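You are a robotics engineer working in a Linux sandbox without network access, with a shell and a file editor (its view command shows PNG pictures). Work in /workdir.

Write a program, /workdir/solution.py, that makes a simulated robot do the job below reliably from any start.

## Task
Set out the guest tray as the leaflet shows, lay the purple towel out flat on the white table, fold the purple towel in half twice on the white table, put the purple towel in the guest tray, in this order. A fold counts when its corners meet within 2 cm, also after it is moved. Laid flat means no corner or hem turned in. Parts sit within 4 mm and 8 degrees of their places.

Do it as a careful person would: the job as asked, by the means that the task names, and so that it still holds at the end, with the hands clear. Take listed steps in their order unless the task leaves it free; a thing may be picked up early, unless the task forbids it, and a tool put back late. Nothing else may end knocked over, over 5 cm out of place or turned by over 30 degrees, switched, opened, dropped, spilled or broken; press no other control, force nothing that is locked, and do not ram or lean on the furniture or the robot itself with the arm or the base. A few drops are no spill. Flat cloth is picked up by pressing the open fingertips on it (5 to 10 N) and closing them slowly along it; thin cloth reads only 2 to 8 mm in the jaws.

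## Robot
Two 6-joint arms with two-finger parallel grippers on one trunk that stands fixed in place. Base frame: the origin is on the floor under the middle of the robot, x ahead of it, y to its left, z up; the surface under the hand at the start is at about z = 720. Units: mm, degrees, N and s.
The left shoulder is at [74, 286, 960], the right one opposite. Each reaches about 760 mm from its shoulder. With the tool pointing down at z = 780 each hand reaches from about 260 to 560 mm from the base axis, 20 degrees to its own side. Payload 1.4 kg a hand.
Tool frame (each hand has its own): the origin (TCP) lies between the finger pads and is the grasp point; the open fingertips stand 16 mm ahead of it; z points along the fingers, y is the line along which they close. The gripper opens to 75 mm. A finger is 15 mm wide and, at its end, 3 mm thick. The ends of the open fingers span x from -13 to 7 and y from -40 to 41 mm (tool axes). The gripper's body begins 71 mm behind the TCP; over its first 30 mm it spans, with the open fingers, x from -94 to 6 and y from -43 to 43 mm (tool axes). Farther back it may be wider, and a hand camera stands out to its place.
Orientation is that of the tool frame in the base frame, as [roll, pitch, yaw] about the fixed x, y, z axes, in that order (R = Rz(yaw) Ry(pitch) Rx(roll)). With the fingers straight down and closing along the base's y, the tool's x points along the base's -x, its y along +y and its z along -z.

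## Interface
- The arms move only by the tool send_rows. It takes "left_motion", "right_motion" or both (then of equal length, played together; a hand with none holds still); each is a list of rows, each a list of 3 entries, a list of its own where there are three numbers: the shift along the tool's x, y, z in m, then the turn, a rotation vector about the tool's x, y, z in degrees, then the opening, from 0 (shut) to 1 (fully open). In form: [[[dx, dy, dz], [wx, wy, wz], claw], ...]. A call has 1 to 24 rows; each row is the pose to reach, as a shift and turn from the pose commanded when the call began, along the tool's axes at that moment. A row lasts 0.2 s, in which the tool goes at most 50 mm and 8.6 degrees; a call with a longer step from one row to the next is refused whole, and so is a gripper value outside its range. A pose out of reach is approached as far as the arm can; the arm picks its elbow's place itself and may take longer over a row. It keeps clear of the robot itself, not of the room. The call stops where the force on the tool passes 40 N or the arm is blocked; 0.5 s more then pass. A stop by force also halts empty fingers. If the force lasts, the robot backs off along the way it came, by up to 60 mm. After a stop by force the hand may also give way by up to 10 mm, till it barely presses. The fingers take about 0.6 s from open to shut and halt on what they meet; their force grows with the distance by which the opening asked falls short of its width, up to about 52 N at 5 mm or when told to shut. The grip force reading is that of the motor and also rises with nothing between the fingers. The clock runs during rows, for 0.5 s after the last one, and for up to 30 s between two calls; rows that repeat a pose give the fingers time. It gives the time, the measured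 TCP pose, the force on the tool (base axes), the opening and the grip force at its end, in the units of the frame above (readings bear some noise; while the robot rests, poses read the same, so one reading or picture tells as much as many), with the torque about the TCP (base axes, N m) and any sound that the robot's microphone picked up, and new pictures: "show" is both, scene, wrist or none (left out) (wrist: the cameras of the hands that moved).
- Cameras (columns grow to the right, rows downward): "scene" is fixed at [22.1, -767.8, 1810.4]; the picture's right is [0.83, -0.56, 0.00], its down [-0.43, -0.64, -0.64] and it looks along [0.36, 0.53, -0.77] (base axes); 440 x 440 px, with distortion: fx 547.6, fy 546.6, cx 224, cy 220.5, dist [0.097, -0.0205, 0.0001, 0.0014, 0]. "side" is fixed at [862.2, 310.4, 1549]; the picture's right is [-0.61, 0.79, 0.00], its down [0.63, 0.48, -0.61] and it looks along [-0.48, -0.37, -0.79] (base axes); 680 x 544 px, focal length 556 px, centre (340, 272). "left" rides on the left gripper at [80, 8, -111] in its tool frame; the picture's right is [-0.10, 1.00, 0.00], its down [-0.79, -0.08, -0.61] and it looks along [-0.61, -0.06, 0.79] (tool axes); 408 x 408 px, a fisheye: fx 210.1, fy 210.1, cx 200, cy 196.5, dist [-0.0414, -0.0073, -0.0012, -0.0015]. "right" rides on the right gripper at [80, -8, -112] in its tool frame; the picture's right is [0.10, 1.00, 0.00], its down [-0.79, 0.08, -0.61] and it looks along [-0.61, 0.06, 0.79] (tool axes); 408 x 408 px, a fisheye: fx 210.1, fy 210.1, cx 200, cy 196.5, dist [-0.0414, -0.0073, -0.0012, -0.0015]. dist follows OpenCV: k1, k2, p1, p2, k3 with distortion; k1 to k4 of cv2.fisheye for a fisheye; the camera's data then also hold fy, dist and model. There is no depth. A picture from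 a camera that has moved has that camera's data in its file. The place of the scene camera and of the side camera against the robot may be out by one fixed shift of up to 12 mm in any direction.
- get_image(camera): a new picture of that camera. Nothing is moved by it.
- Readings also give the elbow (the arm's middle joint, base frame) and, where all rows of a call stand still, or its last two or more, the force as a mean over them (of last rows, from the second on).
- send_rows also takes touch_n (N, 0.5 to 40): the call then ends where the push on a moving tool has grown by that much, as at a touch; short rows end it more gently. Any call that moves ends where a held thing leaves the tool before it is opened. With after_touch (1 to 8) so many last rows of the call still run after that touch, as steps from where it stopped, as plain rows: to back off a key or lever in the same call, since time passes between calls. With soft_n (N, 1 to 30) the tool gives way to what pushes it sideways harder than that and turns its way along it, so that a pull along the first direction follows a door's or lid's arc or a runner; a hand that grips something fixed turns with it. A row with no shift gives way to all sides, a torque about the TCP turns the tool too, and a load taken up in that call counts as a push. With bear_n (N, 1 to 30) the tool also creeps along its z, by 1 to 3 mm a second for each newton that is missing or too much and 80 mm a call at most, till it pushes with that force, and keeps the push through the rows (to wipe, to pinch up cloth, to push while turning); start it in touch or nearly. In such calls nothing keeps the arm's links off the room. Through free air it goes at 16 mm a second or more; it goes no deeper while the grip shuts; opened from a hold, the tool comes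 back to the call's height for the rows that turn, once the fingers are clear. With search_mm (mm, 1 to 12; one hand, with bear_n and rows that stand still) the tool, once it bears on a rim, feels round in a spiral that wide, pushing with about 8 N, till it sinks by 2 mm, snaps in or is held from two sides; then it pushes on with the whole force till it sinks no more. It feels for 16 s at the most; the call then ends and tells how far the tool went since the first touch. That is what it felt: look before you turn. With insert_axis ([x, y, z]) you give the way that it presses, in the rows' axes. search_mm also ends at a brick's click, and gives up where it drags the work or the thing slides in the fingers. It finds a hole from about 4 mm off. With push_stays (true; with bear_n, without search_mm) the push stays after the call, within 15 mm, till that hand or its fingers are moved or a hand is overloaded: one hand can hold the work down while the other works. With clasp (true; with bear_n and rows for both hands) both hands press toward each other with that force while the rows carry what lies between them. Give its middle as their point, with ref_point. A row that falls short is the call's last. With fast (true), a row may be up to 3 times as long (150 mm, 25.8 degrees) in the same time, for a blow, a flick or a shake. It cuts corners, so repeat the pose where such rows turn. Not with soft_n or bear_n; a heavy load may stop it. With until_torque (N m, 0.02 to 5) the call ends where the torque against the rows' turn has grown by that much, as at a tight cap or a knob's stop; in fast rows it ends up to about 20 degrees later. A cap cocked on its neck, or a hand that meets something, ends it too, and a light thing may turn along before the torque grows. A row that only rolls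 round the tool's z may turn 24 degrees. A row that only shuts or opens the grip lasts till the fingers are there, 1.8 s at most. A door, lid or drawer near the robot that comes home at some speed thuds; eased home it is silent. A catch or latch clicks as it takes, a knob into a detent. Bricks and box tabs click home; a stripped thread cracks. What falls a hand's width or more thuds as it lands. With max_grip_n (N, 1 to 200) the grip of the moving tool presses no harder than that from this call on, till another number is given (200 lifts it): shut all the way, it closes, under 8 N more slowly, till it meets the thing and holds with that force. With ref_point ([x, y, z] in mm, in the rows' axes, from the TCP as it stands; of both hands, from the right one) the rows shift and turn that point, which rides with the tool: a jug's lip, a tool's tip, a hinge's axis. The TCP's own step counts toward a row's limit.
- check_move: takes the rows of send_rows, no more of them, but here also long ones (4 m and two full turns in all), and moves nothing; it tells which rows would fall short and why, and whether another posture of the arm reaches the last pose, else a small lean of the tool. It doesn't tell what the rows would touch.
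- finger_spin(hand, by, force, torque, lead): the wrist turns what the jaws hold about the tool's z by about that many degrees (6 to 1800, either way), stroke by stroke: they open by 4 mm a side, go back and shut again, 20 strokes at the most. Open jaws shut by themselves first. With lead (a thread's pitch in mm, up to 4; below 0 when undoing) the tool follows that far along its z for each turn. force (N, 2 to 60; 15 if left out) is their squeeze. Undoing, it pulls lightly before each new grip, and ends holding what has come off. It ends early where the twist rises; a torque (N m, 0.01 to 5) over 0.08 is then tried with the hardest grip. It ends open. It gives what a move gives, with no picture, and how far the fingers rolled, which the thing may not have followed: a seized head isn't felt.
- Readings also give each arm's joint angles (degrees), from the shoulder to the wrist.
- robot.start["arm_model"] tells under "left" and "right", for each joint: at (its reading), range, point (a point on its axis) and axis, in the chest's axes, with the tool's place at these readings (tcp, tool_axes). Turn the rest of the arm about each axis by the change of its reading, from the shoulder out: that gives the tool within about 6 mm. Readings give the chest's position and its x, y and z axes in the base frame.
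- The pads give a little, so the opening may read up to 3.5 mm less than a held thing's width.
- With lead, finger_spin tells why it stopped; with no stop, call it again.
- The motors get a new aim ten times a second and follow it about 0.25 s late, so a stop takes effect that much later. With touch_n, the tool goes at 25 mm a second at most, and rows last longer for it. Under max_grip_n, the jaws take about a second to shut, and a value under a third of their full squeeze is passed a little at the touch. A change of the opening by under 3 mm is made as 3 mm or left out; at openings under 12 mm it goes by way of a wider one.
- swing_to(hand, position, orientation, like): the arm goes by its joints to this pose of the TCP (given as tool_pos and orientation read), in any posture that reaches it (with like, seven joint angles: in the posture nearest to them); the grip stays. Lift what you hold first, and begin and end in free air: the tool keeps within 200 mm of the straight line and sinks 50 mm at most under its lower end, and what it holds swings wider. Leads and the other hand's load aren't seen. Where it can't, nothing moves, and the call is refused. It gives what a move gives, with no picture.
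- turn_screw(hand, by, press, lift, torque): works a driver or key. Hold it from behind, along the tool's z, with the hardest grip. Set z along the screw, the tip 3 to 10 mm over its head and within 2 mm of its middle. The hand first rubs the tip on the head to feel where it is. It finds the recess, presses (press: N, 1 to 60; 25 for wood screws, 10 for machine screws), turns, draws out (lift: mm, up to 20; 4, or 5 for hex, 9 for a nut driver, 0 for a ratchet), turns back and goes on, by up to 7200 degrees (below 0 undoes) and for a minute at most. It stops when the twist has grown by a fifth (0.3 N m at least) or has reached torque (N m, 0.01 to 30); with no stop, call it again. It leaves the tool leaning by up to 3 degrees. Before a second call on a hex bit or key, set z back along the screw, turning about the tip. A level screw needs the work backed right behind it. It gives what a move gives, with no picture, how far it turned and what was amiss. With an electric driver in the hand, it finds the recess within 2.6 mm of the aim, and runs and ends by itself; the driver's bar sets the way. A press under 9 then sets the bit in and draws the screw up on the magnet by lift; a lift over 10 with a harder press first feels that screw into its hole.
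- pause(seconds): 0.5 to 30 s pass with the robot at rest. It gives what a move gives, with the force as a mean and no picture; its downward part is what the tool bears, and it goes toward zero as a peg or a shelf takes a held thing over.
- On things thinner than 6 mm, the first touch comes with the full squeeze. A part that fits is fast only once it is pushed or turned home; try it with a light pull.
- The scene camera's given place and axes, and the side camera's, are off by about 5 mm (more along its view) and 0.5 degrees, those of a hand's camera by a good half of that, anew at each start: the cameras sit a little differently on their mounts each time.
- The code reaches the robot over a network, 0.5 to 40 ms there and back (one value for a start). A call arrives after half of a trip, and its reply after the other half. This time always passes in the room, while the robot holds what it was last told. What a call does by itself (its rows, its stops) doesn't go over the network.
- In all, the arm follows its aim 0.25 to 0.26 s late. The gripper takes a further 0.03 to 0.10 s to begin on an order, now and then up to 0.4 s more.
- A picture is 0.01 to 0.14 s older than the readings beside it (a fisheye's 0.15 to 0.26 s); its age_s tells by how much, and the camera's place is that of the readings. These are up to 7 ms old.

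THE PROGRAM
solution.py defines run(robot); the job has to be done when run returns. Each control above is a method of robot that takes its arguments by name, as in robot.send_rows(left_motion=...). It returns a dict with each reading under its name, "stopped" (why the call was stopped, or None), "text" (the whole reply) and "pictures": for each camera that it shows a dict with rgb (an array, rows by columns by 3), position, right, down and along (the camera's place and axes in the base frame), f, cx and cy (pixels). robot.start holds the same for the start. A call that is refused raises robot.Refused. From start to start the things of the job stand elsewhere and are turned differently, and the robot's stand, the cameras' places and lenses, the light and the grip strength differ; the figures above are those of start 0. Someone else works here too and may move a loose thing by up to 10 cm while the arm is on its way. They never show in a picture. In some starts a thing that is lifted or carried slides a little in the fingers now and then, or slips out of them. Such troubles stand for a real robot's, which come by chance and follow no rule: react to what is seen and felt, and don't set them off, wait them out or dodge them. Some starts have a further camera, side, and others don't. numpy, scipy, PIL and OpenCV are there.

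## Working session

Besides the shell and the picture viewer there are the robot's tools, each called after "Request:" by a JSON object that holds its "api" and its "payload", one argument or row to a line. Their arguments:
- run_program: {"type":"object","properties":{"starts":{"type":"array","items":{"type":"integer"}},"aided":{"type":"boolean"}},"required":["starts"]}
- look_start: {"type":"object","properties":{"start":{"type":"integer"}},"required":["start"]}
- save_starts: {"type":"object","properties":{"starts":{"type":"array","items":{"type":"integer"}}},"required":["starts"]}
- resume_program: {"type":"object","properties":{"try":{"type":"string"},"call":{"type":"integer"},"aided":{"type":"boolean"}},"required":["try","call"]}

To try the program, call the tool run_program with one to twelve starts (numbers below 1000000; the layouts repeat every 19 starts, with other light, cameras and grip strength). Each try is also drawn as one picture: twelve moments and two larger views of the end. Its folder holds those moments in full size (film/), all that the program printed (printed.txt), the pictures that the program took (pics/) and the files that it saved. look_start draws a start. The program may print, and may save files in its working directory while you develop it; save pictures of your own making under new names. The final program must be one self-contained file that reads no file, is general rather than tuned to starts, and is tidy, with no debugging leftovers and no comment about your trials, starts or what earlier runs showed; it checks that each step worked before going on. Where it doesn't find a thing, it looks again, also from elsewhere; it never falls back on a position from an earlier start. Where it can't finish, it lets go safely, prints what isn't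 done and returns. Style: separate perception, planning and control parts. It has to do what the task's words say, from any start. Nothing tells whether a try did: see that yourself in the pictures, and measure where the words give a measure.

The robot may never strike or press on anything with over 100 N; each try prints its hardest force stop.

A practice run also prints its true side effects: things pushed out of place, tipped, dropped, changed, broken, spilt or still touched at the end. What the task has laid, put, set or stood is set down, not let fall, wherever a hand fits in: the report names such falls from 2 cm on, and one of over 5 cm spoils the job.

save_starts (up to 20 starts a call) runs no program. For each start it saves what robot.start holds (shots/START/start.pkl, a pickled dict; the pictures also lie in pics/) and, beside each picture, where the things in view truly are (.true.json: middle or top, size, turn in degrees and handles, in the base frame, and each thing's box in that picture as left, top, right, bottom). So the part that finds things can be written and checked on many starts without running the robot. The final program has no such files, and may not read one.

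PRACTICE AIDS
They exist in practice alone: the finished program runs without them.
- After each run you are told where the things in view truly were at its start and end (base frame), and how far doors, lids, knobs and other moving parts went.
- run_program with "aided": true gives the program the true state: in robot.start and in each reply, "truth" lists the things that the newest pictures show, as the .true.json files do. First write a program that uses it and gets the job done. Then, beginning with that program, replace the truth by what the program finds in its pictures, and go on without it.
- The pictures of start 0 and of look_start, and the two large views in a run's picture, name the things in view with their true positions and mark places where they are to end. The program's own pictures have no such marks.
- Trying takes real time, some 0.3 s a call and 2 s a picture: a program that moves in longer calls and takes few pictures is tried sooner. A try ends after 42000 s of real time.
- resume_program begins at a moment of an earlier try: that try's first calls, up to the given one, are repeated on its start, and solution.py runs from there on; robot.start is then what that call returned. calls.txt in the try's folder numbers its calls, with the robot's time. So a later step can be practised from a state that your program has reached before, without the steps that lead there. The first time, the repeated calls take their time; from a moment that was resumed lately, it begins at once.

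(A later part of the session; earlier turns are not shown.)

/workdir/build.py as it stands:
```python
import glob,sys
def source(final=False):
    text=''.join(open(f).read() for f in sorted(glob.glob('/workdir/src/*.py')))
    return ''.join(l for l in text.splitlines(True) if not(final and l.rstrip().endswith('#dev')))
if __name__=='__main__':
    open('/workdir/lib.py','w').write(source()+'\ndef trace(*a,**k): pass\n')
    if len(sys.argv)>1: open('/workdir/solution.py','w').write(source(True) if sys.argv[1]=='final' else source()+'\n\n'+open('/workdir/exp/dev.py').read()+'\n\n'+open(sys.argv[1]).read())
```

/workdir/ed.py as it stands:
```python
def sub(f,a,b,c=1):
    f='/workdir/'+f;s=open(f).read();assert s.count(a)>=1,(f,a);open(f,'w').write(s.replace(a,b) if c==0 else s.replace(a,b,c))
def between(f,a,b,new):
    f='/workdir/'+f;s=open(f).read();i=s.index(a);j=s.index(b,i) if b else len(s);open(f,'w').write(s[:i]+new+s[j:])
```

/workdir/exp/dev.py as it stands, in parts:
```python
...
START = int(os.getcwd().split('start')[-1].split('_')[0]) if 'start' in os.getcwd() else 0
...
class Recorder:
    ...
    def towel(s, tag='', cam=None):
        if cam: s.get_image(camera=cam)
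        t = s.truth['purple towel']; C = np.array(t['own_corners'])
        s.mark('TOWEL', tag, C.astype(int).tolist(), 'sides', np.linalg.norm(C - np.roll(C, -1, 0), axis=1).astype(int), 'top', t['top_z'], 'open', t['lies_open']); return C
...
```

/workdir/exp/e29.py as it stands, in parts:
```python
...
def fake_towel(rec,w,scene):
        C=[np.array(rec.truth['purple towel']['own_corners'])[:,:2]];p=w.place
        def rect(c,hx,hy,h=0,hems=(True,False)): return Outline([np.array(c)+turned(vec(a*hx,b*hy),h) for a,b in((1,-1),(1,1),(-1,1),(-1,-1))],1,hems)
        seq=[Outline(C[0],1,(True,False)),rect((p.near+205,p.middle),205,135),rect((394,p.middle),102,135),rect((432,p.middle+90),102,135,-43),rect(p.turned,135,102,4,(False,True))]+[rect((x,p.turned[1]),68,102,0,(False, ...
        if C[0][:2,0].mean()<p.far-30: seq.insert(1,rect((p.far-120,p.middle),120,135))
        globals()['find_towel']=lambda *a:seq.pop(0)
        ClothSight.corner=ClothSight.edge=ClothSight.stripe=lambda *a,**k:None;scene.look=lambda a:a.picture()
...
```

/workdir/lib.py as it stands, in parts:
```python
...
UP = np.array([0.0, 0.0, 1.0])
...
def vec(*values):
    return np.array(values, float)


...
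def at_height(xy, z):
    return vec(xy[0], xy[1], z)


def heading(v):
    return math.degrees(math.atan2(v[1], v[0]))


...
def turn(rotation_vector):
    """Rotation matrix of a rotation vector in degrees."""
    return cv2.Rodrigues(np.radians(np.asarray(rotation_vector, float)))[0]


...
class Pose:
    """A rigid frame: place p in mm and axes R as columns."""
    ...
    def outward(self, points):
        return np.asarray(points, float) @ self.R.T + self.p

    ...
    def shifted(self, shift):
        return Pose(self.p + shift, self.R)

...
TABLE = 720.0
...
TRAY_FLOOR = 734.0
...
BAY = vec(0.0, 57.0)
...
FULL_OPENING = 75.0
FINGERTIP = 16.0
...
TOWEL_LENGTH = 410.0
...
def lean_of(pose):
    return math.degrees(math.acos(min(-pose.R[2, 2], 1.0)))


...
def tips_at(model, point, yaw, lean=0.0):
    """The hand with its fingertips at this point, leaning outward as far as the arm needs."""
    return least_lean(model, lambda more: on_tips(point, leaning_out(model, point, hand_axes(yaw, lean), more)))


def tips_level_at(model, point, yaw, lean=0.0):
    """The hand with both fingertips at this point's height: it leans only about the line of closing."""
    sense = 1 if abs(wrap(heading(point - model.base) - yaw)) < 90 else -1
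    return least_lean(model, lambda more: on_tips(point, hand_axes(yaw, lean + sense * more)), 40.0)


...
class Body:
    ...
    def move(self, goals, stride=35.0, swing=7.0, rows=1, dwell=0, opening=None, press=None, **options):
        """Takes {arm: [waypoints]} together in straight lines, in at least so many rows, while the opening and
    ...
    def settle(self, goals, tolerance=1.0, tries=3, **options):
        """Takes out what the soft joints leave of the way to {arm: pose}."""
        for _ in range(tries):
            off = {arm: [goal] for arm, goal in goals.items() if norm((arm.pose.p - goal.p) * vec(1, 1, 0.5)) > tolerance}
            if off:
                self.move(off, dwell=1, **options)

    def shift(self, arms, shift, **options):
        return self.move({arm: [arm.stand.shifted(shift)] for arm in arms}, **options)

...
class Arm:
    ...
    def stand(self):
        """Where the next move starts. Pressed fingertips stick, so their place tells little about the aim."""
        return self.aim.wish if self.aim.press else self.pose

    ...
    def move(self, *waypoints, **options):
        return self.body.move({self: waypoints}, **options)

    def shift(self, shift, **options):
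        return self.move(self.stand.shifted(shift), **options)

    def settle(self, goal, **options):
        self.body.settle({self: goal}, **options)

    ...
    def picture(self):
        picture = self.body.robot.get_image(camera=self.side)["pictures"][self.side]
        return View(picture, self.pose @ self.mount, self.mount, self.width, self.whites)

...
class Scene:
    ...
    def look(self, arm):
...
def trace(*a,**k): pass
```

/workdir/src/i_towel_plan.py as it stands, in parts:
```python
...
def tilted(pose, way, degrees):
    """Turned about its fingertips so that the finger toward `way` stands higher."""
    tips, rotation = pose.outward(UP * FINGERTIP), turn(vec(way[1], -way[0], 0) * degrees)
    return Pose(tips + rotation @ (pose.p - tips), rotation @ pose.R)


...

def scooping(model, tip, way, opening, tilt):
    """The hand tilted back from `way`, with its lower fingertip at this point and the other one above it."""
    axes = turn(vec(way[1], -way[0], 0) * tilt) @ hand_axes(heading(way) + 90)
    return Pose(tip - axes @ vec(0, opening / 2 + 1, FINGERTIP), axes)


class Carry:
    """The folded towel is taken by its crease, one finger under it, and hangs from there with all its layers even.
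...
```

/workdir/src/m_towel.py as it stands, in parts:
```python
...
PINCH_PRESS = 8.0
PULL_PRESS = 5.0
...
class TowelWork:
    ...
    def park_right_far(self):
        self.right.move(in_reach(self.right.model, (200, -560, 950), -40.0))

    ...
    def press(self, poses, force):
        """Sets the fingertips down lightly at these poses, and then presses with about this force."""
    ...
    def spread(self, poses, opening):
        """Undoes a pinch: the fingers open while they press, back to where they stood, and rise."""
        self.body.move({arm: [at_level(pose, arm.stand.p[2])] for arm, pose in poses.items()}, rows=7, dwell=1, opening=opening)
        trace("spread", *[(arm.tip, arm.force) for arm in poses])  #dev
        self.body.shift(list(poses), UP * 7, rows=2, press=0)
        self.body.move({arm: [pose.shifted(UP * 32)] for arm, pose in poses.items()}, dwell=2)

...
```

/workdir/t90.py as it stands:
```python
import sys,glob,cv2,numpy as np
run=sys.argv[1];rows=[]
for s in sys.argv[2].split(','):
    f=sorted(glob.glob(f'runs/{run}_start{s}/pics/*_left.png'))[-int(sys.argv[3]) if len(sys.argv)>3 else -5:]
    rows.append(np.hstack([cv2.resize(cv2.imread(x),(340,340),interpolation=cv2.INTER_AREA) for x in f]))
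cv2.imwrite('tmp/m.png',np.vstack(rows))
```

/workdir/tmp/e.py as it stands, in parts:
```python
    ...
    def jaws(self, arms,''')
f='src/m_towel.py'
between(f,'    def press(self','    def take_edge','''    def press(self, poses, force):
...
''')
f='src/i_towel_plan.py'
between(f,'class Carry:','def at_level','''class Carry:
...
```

View /workdir/tmp/m.png

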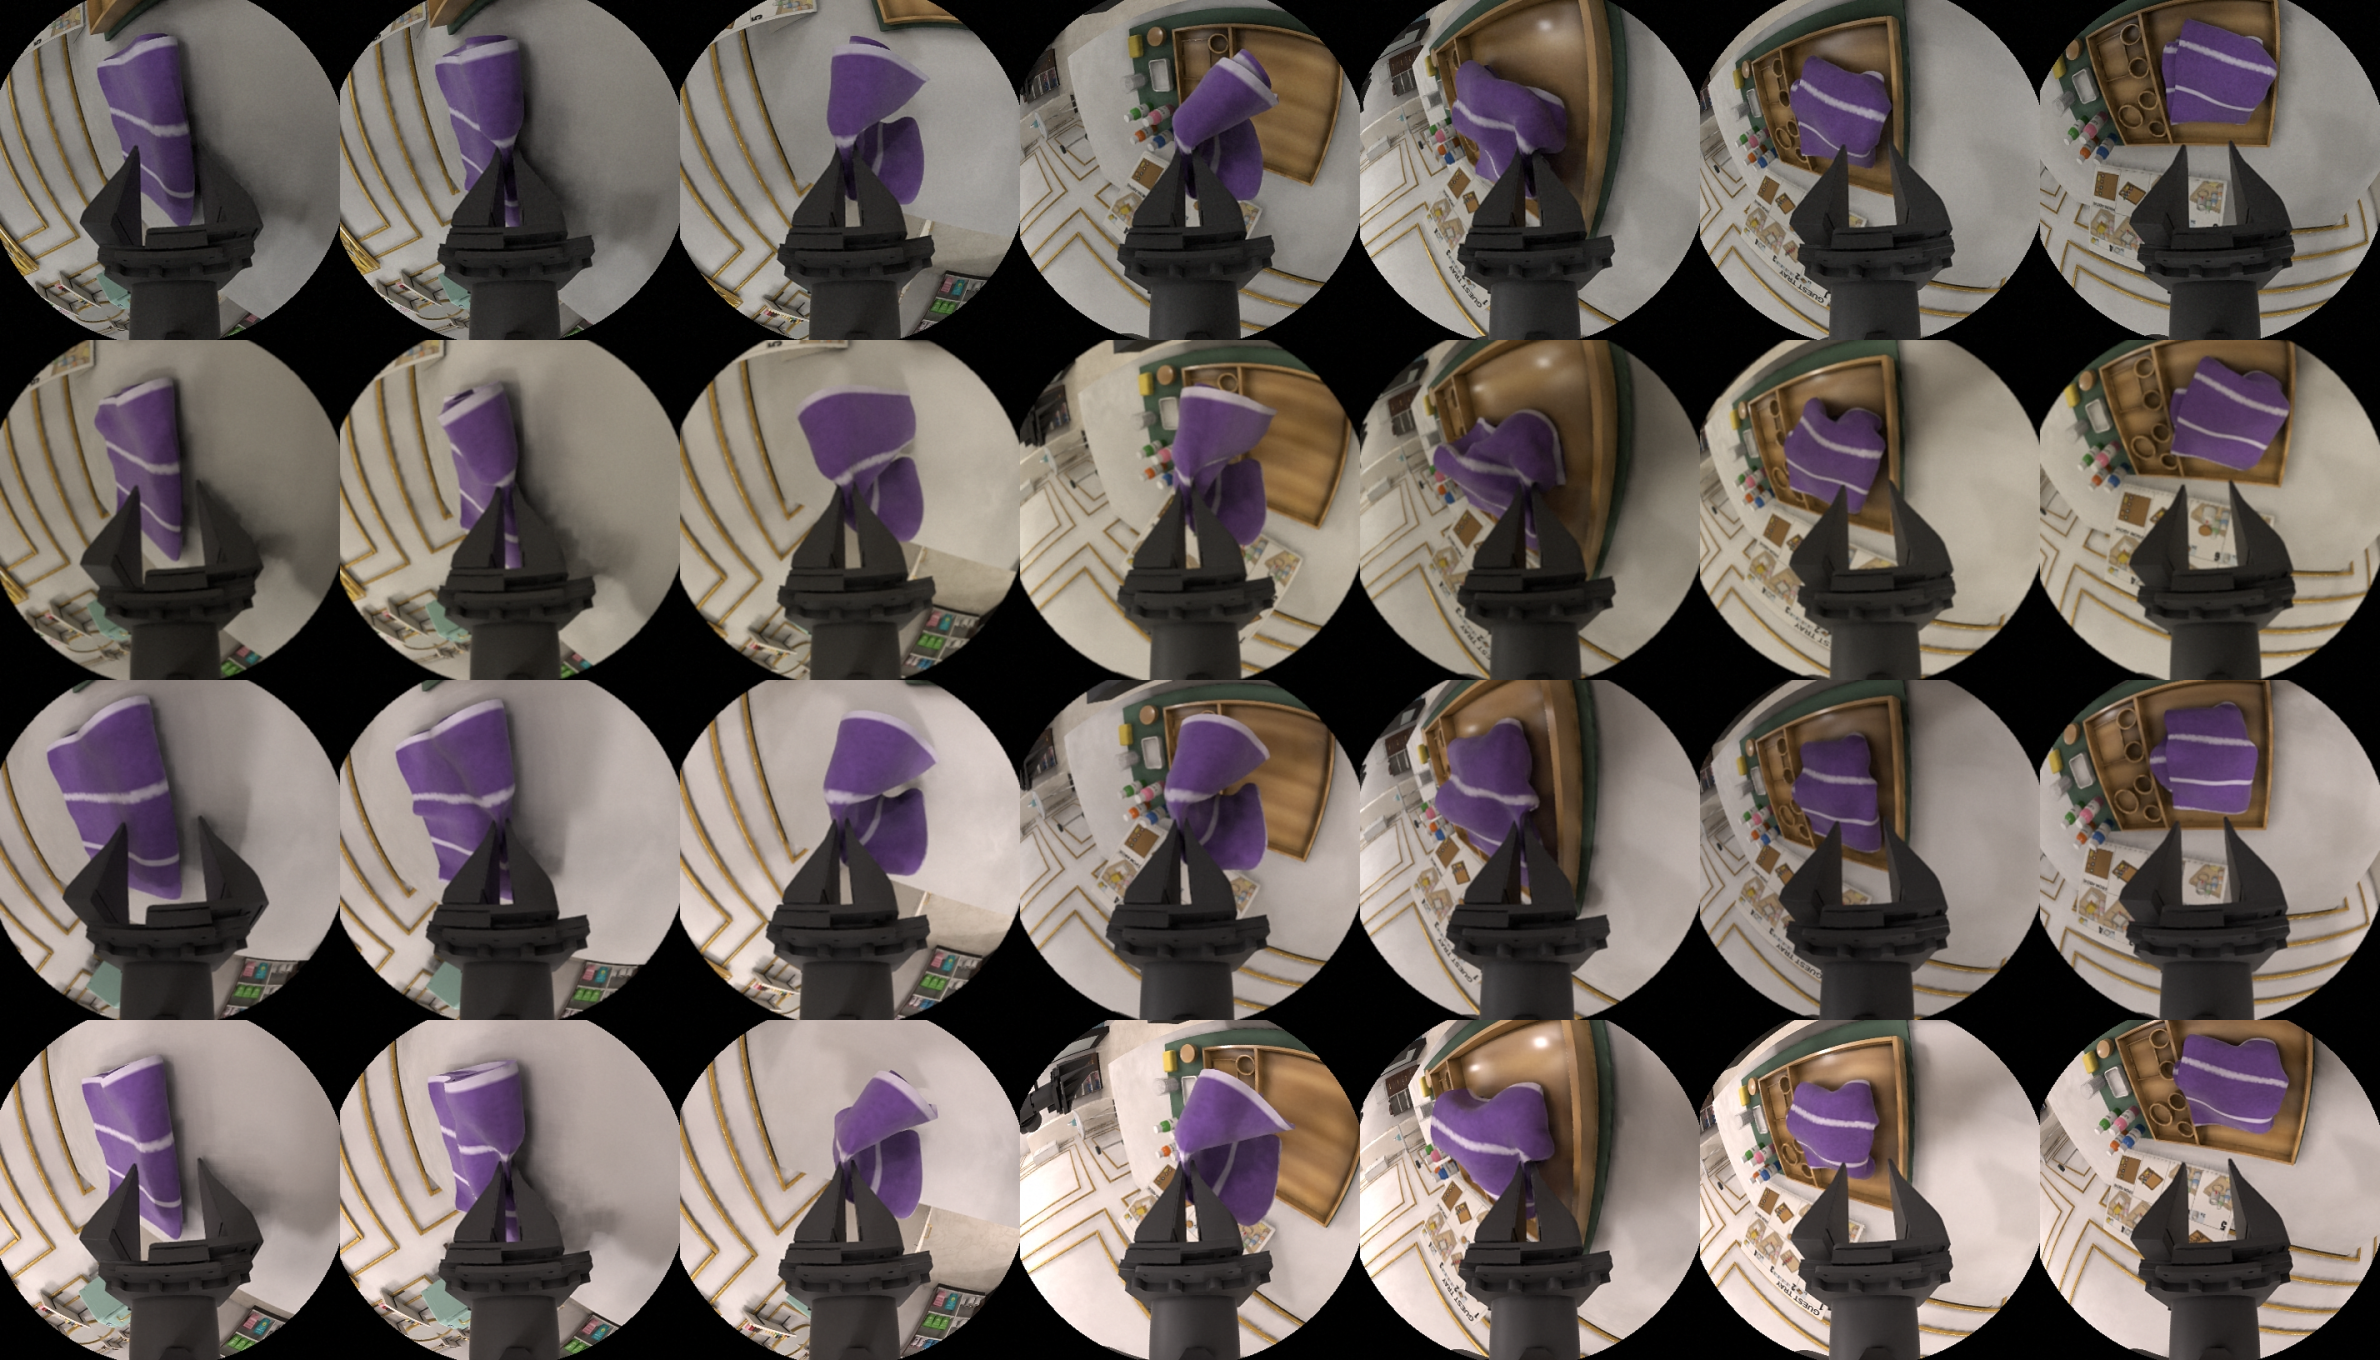

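```bash
cd /workdir; cat t91.py; python t91.py 033 | cut -c1-260; python t91.py 032 | cut -c1-260;  sed -n '/^class Carry/,$p' tmp/i_towel_plan_toppinch.py; sed -n '/def carry/,$p' tmp/m_towel_toppinch.py; head -8 exp/e28.py
```

```text
import sys,re,glob,numpy as np
def f(D): return str(np.round(D).astype(int).tolist()).replace(' ','').replace('],[','|').replace('[[','[').replace(']]',']')
R=[]
for fn in sorted(glob.glob(f'runs/{sys.argv[1]}_start*/out.txt')):
    T=open(fn).read();o=[re.search(r'variant \(-1, (.*?)\) yb',T)[1].replace(' ',''),fn.split('start')[1][:-8].rjust(2)]
    for m in re.finditer(r' (held|over|mid|down) (\[.*?\]) (\S+) .*TRUE (\[\[.*?\]\])',T):
        C=np.array(eval(m[4]),float)[[1,0]]-eval(m[2]);tag=m[1]
        v=C[:,0] if tag=='held' else -C[:,1];r=np.linalg.norm(C,axis=1)
        o.append(f'{tag[0]} {v[0]:.0f},{v[1]-v[0]:+.0f}/{r[0]:.0f},{r[1]-r[0]:+.0f}'.ljust(18))
    R.append(' '.join(o))
print('c1 v, c0-c1 v / c1 r, c0-c1 r');print(*sorted(R),sep='\n')
c1 v, c0-c1 v / c1 r, c0-c1 r
18,-22,28,28,0,190,215 41 h 56,-5/165,-7     o -12,+65/198,-29  m -36,+58/186,-25  m -11,+62/172,-16  m 32,+53/168,-13   d 30,+42/169,-0   
18,-22,28,28,0,190,215 45
18,-22,28,28,0,190,215 48 h 80,-7/173,+6     o 46,+24/203,-15   m 40,+23/180,-3    m 75,+31/148,+16   m 105,+23/156,+26  d 103,-5/173,+13  
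28,0,28,14,0,170,200 42 h 52,+0/146,-11    o -24,+50/176,-27  m -34,+55/156,-7   m -15,+63/138,+5   m 21,+49/144,-14   d 16,+43/154,-6   
28,0,28,14,0,170,200 46 h 66,+7/153,+0     o -27,+53/181,-23  m -40,+58/181,-23  m -25,+73/145,+11  m 19,+55/150,-10   d 27,+51/154,+7   
28,0,28,14,0,170,200 54 h 74,+1/147,+12    o -70,+125/213,-36 m -80,+133/193,-35 m -76,+135/162,-54 m -60,+131/159,-40 d -48,+126/186,-28
30,0,0,0,60,163,190 38 h 49,-5/123,-2     o 39,+17/150,-20   m 41,+15/150,-20   m 39,+28/117,+4    m 43,+15/92,+21    d 35,+15/108,+19  
30,0,0,0,60,163,190 43 h 46,+2/119,-6     o 49,+16/149,-30   m 52,+20/148,-29   m 55,+15/121,-2    m 60,+10/117,-5    d 48,+7/126,-11   
30,0,0,0,60,163,190 51 h 46,+1/122,-1     o 36,+25/148,-20   m 35,+24/148,-21   m 32,+40/121,-3    m 43,+24/119,-2    d 34,+22/132,-5   
30,22,0,-12,0,163,190 40 h 38,+3/111,+0     o 38,+19/137,-22   m 38,+20/138,-23   m 39,+19/114,+2    m 41,+15/116,-2    d 37,+15/120,-0   
30,22,0,-12,0,163,190 44 h 50,+7/115,-1     o 44,+23/143,-23   m 44,+26/144,-23   m 40,+28/138,-18   m 42,+22/123,-9    d 38,+21/126,-11  
30,22,0,-12,0,163,190 47 h 45,+4/123,-9     o 45,+17/141,-24   m 46,+17/142,-24   m 47,+14/135,-17   m 53,+8/122,-11    d 48,+8/128,-8    
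class Carry:
    """The folded towel is pinched from above near its closed end, hung from there, and laid into the bay.

    It is lifted toward its hems and set down away from them, so that the loose ends always trail.
    """

    def __init__(self, towel, tray, model):
        self.model, self.lift = model, TUNE["lift"]
        from_end, across, skew = TUNE["tail"] + FULL_OPENING / 2, TUNE["across"], TUNE["skew"]
        self.grip = (towel.far_left + towel.near_left) / 2 - towel.left * from_end + towel.ahead * across
        self.to_hems = turned(-towel.left, skew)
        self.hang = turned(-towel.left, TUNE["hang"])
        self.closing, self.way = turned(tray.R[:2, 0], skew), turned(tray.R[:2, 0], TUNE["hang"])
        self.yaw = heading(self.closing) - 90
        self.open_at = tray.outward(at_height(BAY + vec(TOWEL_LENGTH / 4 - from_end + 20, 8 - across), TRAY_FLOOR + 11))
        self.rest = self.open_at - at_height(self.closing * TUNE["still"], 0)
        self.lean = lean_of(tips_level_at(model, self.open_at, self.yaw))

    def pinch_pose(self):
        return tips_level_at(self.model, at_height(self.grip, TABLE + 11), heading(self.to_hems) + 90, min(self.lean, 25.0))

    def spread_pose(self):
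        return tips_at(self.model, self.open_at, self.yaw, self.lean)

    def pose(self, short, height, bow=0.0):
        point = self.rest + at_height(-self.way * short, height)
        bow = min(bow, TUNE["bow"], math.degrees(math.asin(np.clip((point[0] - TUNE["wrist"]) / 200, 0, 1))))
        axes = turn(vec(self.closing[1], -self.closing[0], 0) * bow) @ hand_axes(self.yaw, self.lean)
        return least_lean(self.model, lambda more: on_tips(point, leaning_out(self.model, point, axes, more)))

    def way_over(self, start):
        lifts = [start.shifted(at_height(self.hang * along * TUNE["drag"], up * self.lift))
                 for along, up in ((0.0, 0.1), (0.5, 0.6), (0.8, 1.1))]
        return lifts + [self.pose(TUNE["drag"] + 12, 1.05 * self.lift, 90)]

    def way_down(self):
        return [self.pose(along * TUNE["drag"], up * self.lift, bow)
                for along, up, bow in ((1.0, 0.8, 90), (0.62, 0.55, 90), (0.25, 0.27, 60), (0.0, 0.09, 35), (0.0, 0.06, 0))]


def at_level(pose, z):
    return Pose(at_height(pose.p, z), pose.R)
    def carry(self, towel):
        arm = self.left
        self.park_right_far()
        carry = Carry(towel, self.scene.tray, arm.model)
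        pose = carry.pinch_pose()
        arm.move(pose.shifted(UP * 100), pose.shifted(UP * 25), opening=FULL_OPENING, dwell=1)
        self.take_stack(pose, carry.to_hems)
        self.lay_stack(carry, carry.way_over(arm.pose))
        return carry

    def take_stack(self, pose, to_hems):
        arm = self.left
        for _ in range(3):
            arm.settle(pose.shifted(UP * 25), tolerance=2.0, tries=1)
            self.press({arm: pose}, PINCH_PRESS)
            self.pinch([arm], to_hems * TUNE["still"])
            if arm.width > LEAST_CLOTH[4] or _ == 2:
                break
            arm.shift(UP * -3, rows=2, press=PULL_PRESS)
            self.spread({arm: pose}, FULL_OPENING)
        arm.picture()  #dev
        trace("held", arm.tip, arm.width, truth=True)  #dev

    def lay_stack(self, carry, way_over):
        arm = self.left
        arm.move(*way_over, stride=26, swing=6, dwell=2)
        self.scene.look(arm)
        trace("over", arm.tip, arm.width, truth=True)  #dev
        for pose in carry.way_down()[:3]:  #dev
            arm.move(pose, stride=16, swing=5)  #dev
            arm.picture(), trace("mid", arm.tip, arm.width, arm.pose.R[:, 2] * 100, truth=True)  #dev
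        arm.move(*carry.way_down()[3:], stride=16, swing=5, dwell=1)
        arm.picture()  #dev
        trace("down", arm.tip, arm.width, arm.force, truth=True)  #dev
        self.press({arm: carry.pose(0, 0)}, PULL_PRESS)
        self.spread({arm: carry.spread_pose()}, FULL_OPENING)
#    tail across skew hang bow drag lift
VAR=[(30,0,0,0,60,163,190),(30,22,0,-12,0,163,190),(18,-22,28,28,0,190,215),(28,0,28,14,0,170,200)]
v=VAR[{0:0,2:1,3:2,4:3,5:0,6:1,7:2,8:3,9:1,10:2,13:0,16:3}.get(START%19,0)]
TUNE={"sweep":(22,15),('bite',1):30,('bite',2):44,('outside',1):18,('outside',2):18,'still':34,'wrist':170,**dict(zip(('tail','across','skew','hang','bow','drag','lift'),v)),('stripe',1):7,('stripe',-1):3,'per height':1.5,
 ('right',1):(12,30,28,55,.4,16.5),('left',1):(0,20,3,43,.85,16),('right',2):(25,26,-5,0,0,12),('left',2):(-20,26,-2,0,0,12),
 ('back',1,1):0,('back',1,-1):0,('back',2,-1):5,('back',2,1):1,('tip',-1):35,('tip',1):36,('tilt',1):0,('tilt',2):5}
def fake_towel(rec,w,scene):
        C=[np.array(rec.truth['purple towel']['own_corners'])[:,:2]];p=w.placeTraceback (most recent call last):
  File "/workdir/t91.py", line 5, in <module>
    T=open(fn).read();o=[re.search(r'variant \(-1, (.*?)\) yb',T)[1].replace(' ',''),fn.split('start')[1][:-8].rjust(2)]
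                         ~~~~~~~~~~~~~~~~~~~~~~~~~~~~~~~~~~~~~~~~^^^
TypeError: 'NoneType' object is not subscriptable
```

```bash
cd /workdir && for s in 38 43 51 40 44; do echo == $s; grep -hE " (pinched|held|over|mid|down|spread) |END|FOLD2" runs/033_start$s/out.txt | tail -11 | cut -d' ' -f4- | cut -c1-160; done; python t45.py 032 FOLD2,END | cut -c1-200; python t90.py 033 38,43,40 8
```

```text
== 38
pinched [329,124,726] [-2,-2,10] 6.6 | [315,276,723] [-3,2,10] 8.6 |
TOWEL FOLD2 [[454, 112, 747], [459, 111, 723], [460, 107, 728], [454, 113, 739]] sides [24  6 13  8] top 757.0 open 0.26
pinched [410,237,732] [0,5,12] 16.0 |
held [412,232,735] 16.0 TRUE [[456,120,743],[461,120,723],[462,115,728],[456,121,737]] 0.19
over [250,-47,945] 15.2 TRUE [[208,-103,836],[261,-86,801],[240,-103,819],[231,-95,824]] 0.09
mid [260,-48,900] 14.8 [43,-29,-86] TRUE [[220,-104,790],[275,-89,757],[252,-104,774],[243,-97,778]] 0.09
mid [321,-47,847] 14.8 [73,-28,-62] TRUE [[267,-114,761],[309,-86,737],[292,-105,737],[276,-95,757]] 0.12
mid [383,-43,795] 14.8 [83,-27,-49] TRUE [[292,-101,763],[326,-86,737],[319,-112,745],[317,-106,759]] 0.15
down [448,-51,767] 14.4 [-3,2,0] TRUE [[332,-101,768],[351,-86,736],[348,-117,748],[346,-110,758]] 0.19
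spread [438,-48,749] [-5,0,6] |
TOWEL END [[299, -104, 767], [319, -89, 736], [317, -120, 748], [314, -113, 758]] sides [39 33 12 19] top 768.0 open 0.26
== 43
pinched [327,44,725] [-3,-3,11] 7.4 | [313,197,723] [-2,2,10] 9.9 |
TOWEL FOLD2 [[462, 39, 750], [462, 34, 723], [465, 35, 728], [457, 37, 734]] sides [27  5 10 16] top 764.0 open 0.26
pinched [420,163,732] [-1,4,11] 17.1 |
held [426,154,740] 16.4 TRUE [[474,52,746],[472,46,723],[475,48,728],[467,50,735]] 0.18
over [200,-148,948] 15.5 TRUE [[149,-213,862],[196,-197,807],[182,-212,833],[171,-201,837]] 0.09
mid [208,-149,900] 15.5 [18,-38,-91] TRUE [[167,-221,815],[214,-201,762],[195,-216,787],[185,-206,790]] 0.1
mid [269,-147,847] 15.5 [45,-37,-81] TRUE [[214,-217,768],[211,-202,756],[229,-217,761],[224,-208,768]] 0.13
mid [335,-145,799] 15.2 [77,-37,-52] TRUE [[261,-215,753],[256,-205,737],[275,-220,742],[270,-211,749]] 0.16
down [396,-154,766] 14.9 [-2,3,1] TRUE [[295,-209,756],[283,-202,737],[300,-219,742],[297,-208,750]] 0.19
spread [389,-148,747] [-3,2,7] |
TOWEL END [[259, -199, 757], [247, -191, 737], [264, -209, 742], [261, -198, 750]] sides [24 25 13  7] top 773.0 open 0.26
== 51
pinched [315,56,725] [-3,-2,12] 7.9 | [322,203,727] [0,0,10] 7.9 |
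TOWEL FOLD2 [[449, 53, 747], [448, 56, 723], [444, 52, 727], [449, 50, 734]] sides [24  6  8 13] top 761.0 open 0.26
pinched [401,180,731] [-1,3,11] 15.8 |
held [402,173,736] 15.6 TRUE [[449,63,750],[448,61,723],[444,57,727],[448,55,734]] 0.19
over [201,-98,945] 15.2 TRUE [[165,-159,839],[211,-134,802],[198,-149,818],[183,-154,824]] 0.08
mid [210,-99,901] 15.2 [19,-22,-96] TRUE [[170,-158,795],[214,-134,757],[204,-149,773],[189,-155,779]] 0.09
mid [268,-98,848] 15.0 [49,-22,-85] TRUE [[215,-170,771],[201,-130,752],[211,-147,760],[209,-154,764]] 0.13
mid [333,-95,795] 14.5 [81,-21,-55] TRUE [[246,-162,755],[239,-138,737],[252,-153,741],[249,-160,747]] 0.15
down [398,-100,763] 14.3 [-1,0,1] TRUE [[284,-156,758],[273,-134,737],[284,-150,741],[282,-157,748]] 0.19
spread [389,-96,747] [-4,2,5] |
TOWEL END [[254, -162, 758], [240, -141, 737], [253, -156, 741], [251, -163, 747]] sides [32 20  9 11] top 776.0 open 0.27
== 40
pinched [301,61,726] [-2,-3,11] 7.4 | [297,214,722] [-2,2,9] 8.3 |
TOWEL FOLD2 [[469, 44, 750], [467, 46, 723], [468, 42, 728], [466, 43, 734]] sides [27  6  6 16] top 757.0 open 0.26
pinched [437,171,731] [-1,4,9] 17.0 |
held [441,165,736] 16.6 TRUE [[482,63,749],[479,62,723],[480,58,728],[478,60,734]] 0.19
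over [204,-83,944] 16.0 TRUE [[163,-140,852],[209,-121,812],[193,-138,832],[186,-128,834]] 0.09
mid [214,-87,905] 16.0 [0,-26,-96] TRUE [[170,-145,815],[213,-125,772],[200,-143,793],[191,-132,796]] 0.1
mid [276,-95,850] 16.0 [0,-26,-97] TRUE [[213,-153,771],[222,-134,757],[232,-153,759],[225,-143,766]] 0.14
mid [336,-110,798] 16.0 [0,-26,-97] TRUE [[246,-166,756],[246,-151,737],[260,-170,739],[254,-159,747]] 0.17
down [376,-121,761] 16.0 [-1,1,0] TRUE [[268,-173,758],[264,-158,737],[276,-177,739],[271,-166,748]] 0.19
spread [399,-123,746] [-3,2,6] |
TOWEL END [[277, -171, 759], [263, -156, 737], [275, -176, 739], [271, -165, 748]] sides [30 23 14 13] top 788.0 open 0.23
== 44
pinched [319,62,725] [-2,-2,10] 7.0 | [306,207,724] [-3,2,10] 6.6 |
TOWEL FOLD2 [[483, 55, 747], [478, 56, 723], [479, 51, 728], [475, 50, 734]] sides [24  7  7 16] top 762.0 open 0.25
pinched [434,171,732] [-3,4,14] 15.9 |
held [436,166,736] 15.6 TRUE [[493,68,747],[486,63,723],[488,59,728],[484,58,734]] 0.19
over [207,-85,947] 15.0 TRUE [[155,-152,862],[200,-129,811],[179,-145,830],[175,-138,838]] 0.1
mid [215,-85,905] 15.0 [0,-34,-94] TRUE [[168,-155,819],[213,-129,768],[191,-146,787],[186,-139,795]] 0.1
mid [277,-95,846] 15.0 [-1,-33,-94] TRUE [[210,-163,774],[209,-135,733],[209,-155,750],[206,-148,757]] 0.15
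mid [335,-110,799] 15.0 [0,-35,-94] TRUE [[252,-174,754],[237,-152,737],[249,-171,740],[249,-164,747]] 0.17
down [375,-121,762] 15.0 [-2,2,1] TRUE [[277,-180,756],[258,-159,737],[270,-178,741],[270,-172,747]] 0.19
spread [400,-123,750] [-3,2,6] |
TOWEL END [[275, -178, 757], [255, -156, 737], [266, -176, 741], [267, -169, 748]] sides [35 23  9 15] top 787.0 open 0.22
(u hemward, v outward, z) bottom to top
(-1,) 19 w4.8/3.6 1:[7,-14,7|1,23,12] w8.8/8.8 F[9,-13,4|16,-9,9|15,-9,21]=18 w14.8 E[-6,8,5|-4,12,11|-12,15,22]=19
(-1,) 21 w4.2/2.8 1:[7,-18,5|-3,38,11] w6.7/7.8,7.3 F[7,-15,5|5,-13,11|2,-15,31]=17 w16.0 E[-1,-2,6|-1,-5,11|2,-6,26]=6
(-1,) 22 w3.6/2.8 1:[7,-18,4|-2,31,13] w8.4/8.0 F[7,-18,4|11,-22,10|10,-12,22]=25 w15.6 E[0,-3,6|9,-20,11|11,-15,19]=22
(-1,) 23 w7.2/3.1 1:[8,-18,4|0,25,13] w7.6/8.5 F[9,-14,5|20,-15,9|23,-16,16]=28 w14.8 E[-4,8,5|1,8,11|-6,11,21]=13
(-1,) 24 w7.7/2.6 1:[5,-16,8|2,29,13] w8.3/8.6 F[4,-10,6|17,-13,9|14,-13,19]=21 w13.4,12.5,10.2 E[-13,38,-3|-3,39,6|-2,46,11]=46
(-1,) 25 w3.8/2.7 1:[7,-19,5|-4,27,13] w7.9/7.2 F[10,-17,5|10,-17,11|14,-13,22]=20 w15.9 E[-11,8,6|-11,8,12|-11,14,21]=18
(-1,) 26 w3.8/3.0 1:[8,-13,5|4,28,12] w5.9/11.1 F[8,-17,5|15,-25,11|12,-11,25]=29 w15.1 E[-12,9,6|-12,13,13|-26,32,22]=41
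(-1,) 27 w3.8/2.9 1:[10,-19,4|-1,30,10] w8.6/8.0 F[10,-15,5|14,-26,11|17,-16,23]=30 w15.0 E[-1,2,6|1,-9,12|3,3,21]=12
(-1,) 28 w3.8/2.9 1:[10,-14,4|-3,25,8] w8.6/4.3,8.4 F[11,-11,5|14,-21,13|18,-14,23]=25 w13.4,16.3 E[-1,5,5|-1,2,13|0,5,22]=5
(-1,) 29 w6.1/2.7 1:[10,-21,5|-1,31,13] w8.2/7.3 F[10,-22,5|12,-20,11|13,-13,26]=24 w16.4 E[-1,-1,6|6,-7,12|9,-6,23]=11
(-1,) 32 w7.1/2.9 1:[8,-17,4|-3,34,11] w8.0/8.4 F[8,-14,5|9,-13,10|11,-10,24]=16 w15.8 E[1,0,6|5,-8,11|9,-8,22]=12
(-1,) 35 w4.0/5.4 1:[7,-14,9|1,36,12] w7.6/7.6 F[8,-10,5|2,-10,12|1,-11,22]=13 w16.9 E[-7,4,6|-8,-1,13|-10,4,20]=11
```

View /workdir/tmp/m.png

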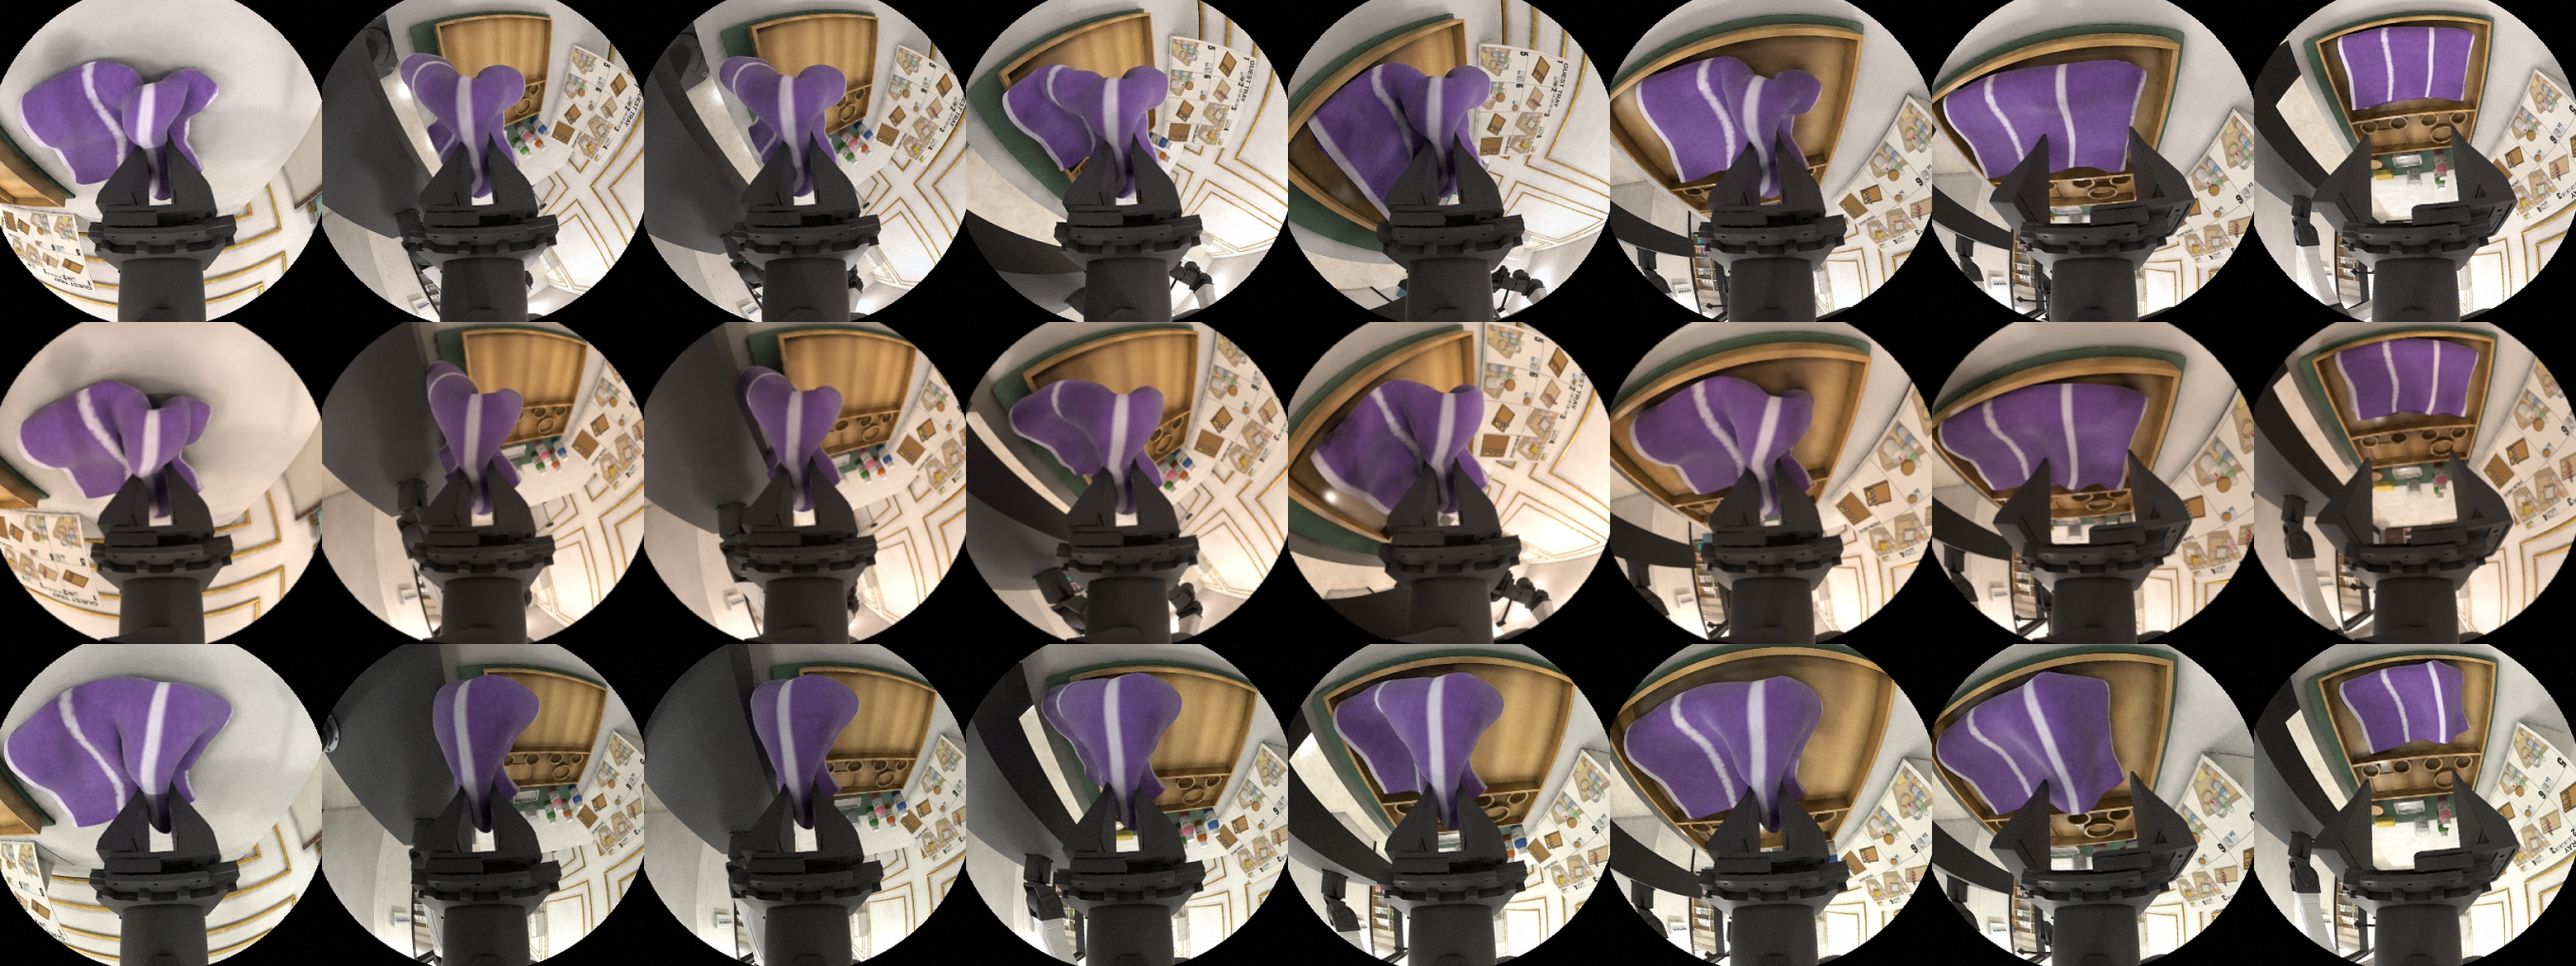

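```bash
cd /workdir && cp src/i_towel_plan.py tmp/i_towel_plan_scoop.py && cp src/m_towel.py tmp/m_towel_scoop.py && python - <<'E'
from ed import *
s=open('src/i_towel_plan.py').read()
s=s[:s.index('def scooping')]+'''class Carry:
    """The folded towel is pinched from above near its closed end, hung from there, and laid into the bay.

    It is lifted toward its hems and set down away from them, so that the loose ends always trail. The fingers
    point toward the hems when they clamp the layers, so that these stay nearly even while they hang.
    """

    def __init__(self, towel, tray, model):
        self.model, self.lift = model, TUNE["lift"]
        from_end = TUNE["tail"] + FULL_OPENING / 2
        self.grip = (towel.far_left + towel.near_left) / 2 - towel.left * from_end
        self.to_hems, self.way = -towel.left, tray.R[:2, 0]
        self.yaw = heading(self.way) - 90
        self.open_at = tray.outward(at_height(BAY + vec(TOWEL_LENGTH / 4 - from_end + TUNE["ahead"], 8), TRAY_FLOOR + 11))
        self.rest = self.open_at - at_height(self.way * TUNE["still"], 0)
        self.lean = lean_of(tips_level_at(model, self.open_at, self.yaw))

    def pinch_pose(self):
        low = 4 if TUNE["tail"] < 0 else 0
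        level = tips_level_at(self.model, at_height(self.grip, TABLE + 11 - low), heading(self.to_hems) + 90, min(self.lean, 25.0))
        return tilted(level, self.to_hems, 1.5 * low)

    def clamping(self, upright, opening, share):
        """The hand on its way from upright to its tilt, turned about the fingertip that is farther from the hems."""
        pivot = upright.outward(UP * FINGERTIP) - at_height(self.to_hems * (TUNE["loose"] / 2 + 1), 0)
        rotation = turn(vec(self.to_hems[1], -self.to_hems[0], 0) * TUNE["tilt"] * share)
        closer = upright.p - at_height(self.to_hems * (TUNE["loose"] - opening) / 2, 0)
        return Pose(pivot + rotation @ (closer - pivot), rotation @ upright.R)

    def spread_pose(self):
        return tips_at(self.model, self.open_at, self.yaw, self.lean)

    def pose(self, short, height):
        return tips_at(self.model, self.rest + at_height(-self.way * short, height), self.yaw, self.lean)

    def way_over(self, start):
        lifts = [start.shifted(at_height(self.to_hems * along * TUNE["drag"], up * self.lift)) for along, up in ((0.5, 0.6), (0.8, 1.1))]
        return lifts + [self.pose(TUNE["drag"] + 12, 1.05 * self.lift)]

    def way_down(self):
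        return [self.pose(along * TUNE["drag"], up * self.lift) for along, up in ((1.0, 0.8), (0.62, 0.55), (0.25, 0.27), (0.0, 0.06))]


def at_level(pose, z):
    return Pose(at_height(pose.p, z), pose.R)
'''
open('src/i_towel_plan.py','w').write(s)
s=open('src/m_towel.py').read()
s=s[:s.index('    def carry(self, towel):')]+'''    def carry(self, towel):
        arm = self.left
        self.park_right_far()
        carry = Carry(towel, self.scene.tray, arm.model)
        pose = carry.pinch_pose()
        arm.move(pose.shifted(UP * 100), pose.shifted(UP * 25), opening=FULL_OPENING, dwell=1)
        upright = self.take_stack(carry, pose)
        self.lay_stack(carry, carry.way_over(upright))
        return carry

    def take_stack(self, carry, pose):
        arm, loose = self.left, TUNE["loose"]
        arm.settle(pose.shifted(UP * 25), tolerance=2.0, tries=1)
        self.press({arm: pose}, PINCH_PRESS)
        upright = arm.stand.shifted(at_height(carry.to_hems * (FULL_OPENING - loose) / 2 * TUNE["share"], 0))
        for _ in range(3):
            if not arm.move(upright, rows=7, dwell=1, opening=loose, press=PINCH_PRESS):
                break
            arm.aim.opening = arm.width
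        arm.picture(), trace("tuck", arm.tip, arm.width, arm.force, truth=True)  #dev
        arm.move(*[carry.clamping(upright, loose + (TUNE["tight"] - loose) * share, share) for share in np.linspace(0, 1, 7)[1:]],
                 dwell=1, opening=TUNE["tight"], press=PULL_PRESS)
        arm.picture(), trace("tilted", arm.tip, arm.width, arm.force, arm.pose.R[:, 2] * 100, truth=True)  #dev
        arm.move(carry.clamping(upright, 14, 1), rows=2, dwell=3, opening=0, press=PULL_PRESS)
        arm.shift(UP * 4, rows=2, opening=0, press=0)
        arm.shift(UP * 14)
        arm.picture(), trace("held", arm.tip, arm.width, truth=True)  #dev
        return upright

    def lay_stack(self, carry, way_over):
        arm = self.left
        arm.move(*way_over, stride=26, swing=6, dwell=2)
        self.scene.look(arm)
        trace("over", arm.tip, arm.width, truth=True)  #dev
        arm.move(*carry.way_down(), stride=16, swing=5, dwell=1)
        arm.picture(), trace("down", arm.tip, arm.width, arm.force, truth=True)  #dev
        self.press({arm: carry.pose(0, 0)}, PULL_PRESS)
        self.spread({arm: carry.spread_pose()}, FULL_OPENING)
'''
open('src/m_towel.py','w').write(s)
s=open('exp/e29.py').read()
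s='''#    tail tilt loose tight share still ahead drag lift
VAR=[(28,28,28,20,1.2,34,20,163,190),(28,42,28,20,1.2,34,20,163,190),(28,55,24,22,1.2,34,20,163,190),(-8,36,30,20,.6,20,0,180,215)]
v=VAR[{0:0,2:1,3:2,4:3,5:0,6:1,7:2,8:3,9:1,10:2,13:0,16:3}.get(START%19,0)]
TUNE={"sweep":(22,15),('bite',1):30,('bite',2):44,('outside',1):18,('outside',2):18,**dict(zip(('tail','tilt','loose','tight','share','still','ahead','drag','lift'),v)),'''+s[s.index("('stripe',1)"):]
s=s.replace("for x in (392,TUNE['scoop x']+68)]","for x in (392,)]")
open('exp/e30.py','w').write(s)
E
python build.py exp/e30.py && timeout 550 python dry.py 76 78 79 80 81 82 83 84 85 86 89 92 2>&1 | grep -E "=====|LIMIT.*left|CRASH|Error|variant" | cut -c1-170
```

```text
===== 76
variant (-1, 28, 28, 28, 20, 1.2, 34, 20, 163, 190) yb 50.69999999999999
   LIMIT 188 left [ 40.  66.  42.  61.  79. -49.] [462. -43. 805.]
===== 78
variant (-1, 28, 42, 28, 20, 1.2, 34, 20, 163, 190) yb 0.6999999999999886
   LIMIT 189 left [ 48.  65.  43.  60.  80. -41.] [412. -93. 805.]
===== 79
variant (-1, 28, 55, 24, 22, 1.2, 34, 20, 163, 190) yb -99.30000000000001
===== 80
variant (-1, -8, 36, 30, 20, 0.6, 20, 0, 180, 215) yb 0.6999999999999886
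===== 81
   LIMIT 6 left [47. 54. 43. 76. 92. 84.] [380. -98. 901.]
variant (-1, 28, 28, 28, 20, 1.2, 34, 20, 163, 190) yb -49.30000000000001
   LIMIT 205 left [ 49.  66.  42.  51.  74. -38.] [ 414. -142.  808.]
===== 82
variant (-1, 28, 42, 28, 20, 1.2, 34, 20, 163, 190) yb 0.6999999999999886
   LIMIT 203 left [ 48.  65.  43.  60.  80. -41.] [412. -93. 805.]
===== 83
variant (-1, 28, 55, 24, 22, 1.2, 34, 20, 163, 190) yb 100.69999999999999
===== 84
variant (-1, -8, 36, 30, 20, 0.6, 20, 0, 180, 215) yb 0.6999999999999886
===== 85
   LIMIT 6 left [26. 56. 43. 69. 93. 32.] [504.  62. 885.]
variant (-1, 28, 42, 28, 20, 1.2, 34, 20, 163, 190) yb 100.69999999999999
===== 86
   LIMIT 6 left [47. 54. 43. 76. 92. 84.] [380. -99. 902.]
variant (-1, 28, 55, 24, 22, 1.2, 34, 20, 163, 190) yb -49.30000000000001
   LIMIT 206 left [ 49.  66.  43.  51.  74. -38.] [ 414. -142.  808.]
===== 89
variant (-1, 28, 28, 28, 20, 1.2, 34, 20, 163, 190) yb 0.6999999999999886
   LIMIT 203 left [ 48.  65.  43.  60.  80. -41.] [412. -93. 805.]
===== 92
variant (-1, -8, 36, 30, 20, 0.6, 20, 0, 180, 215) yb 100.69999999999999
```

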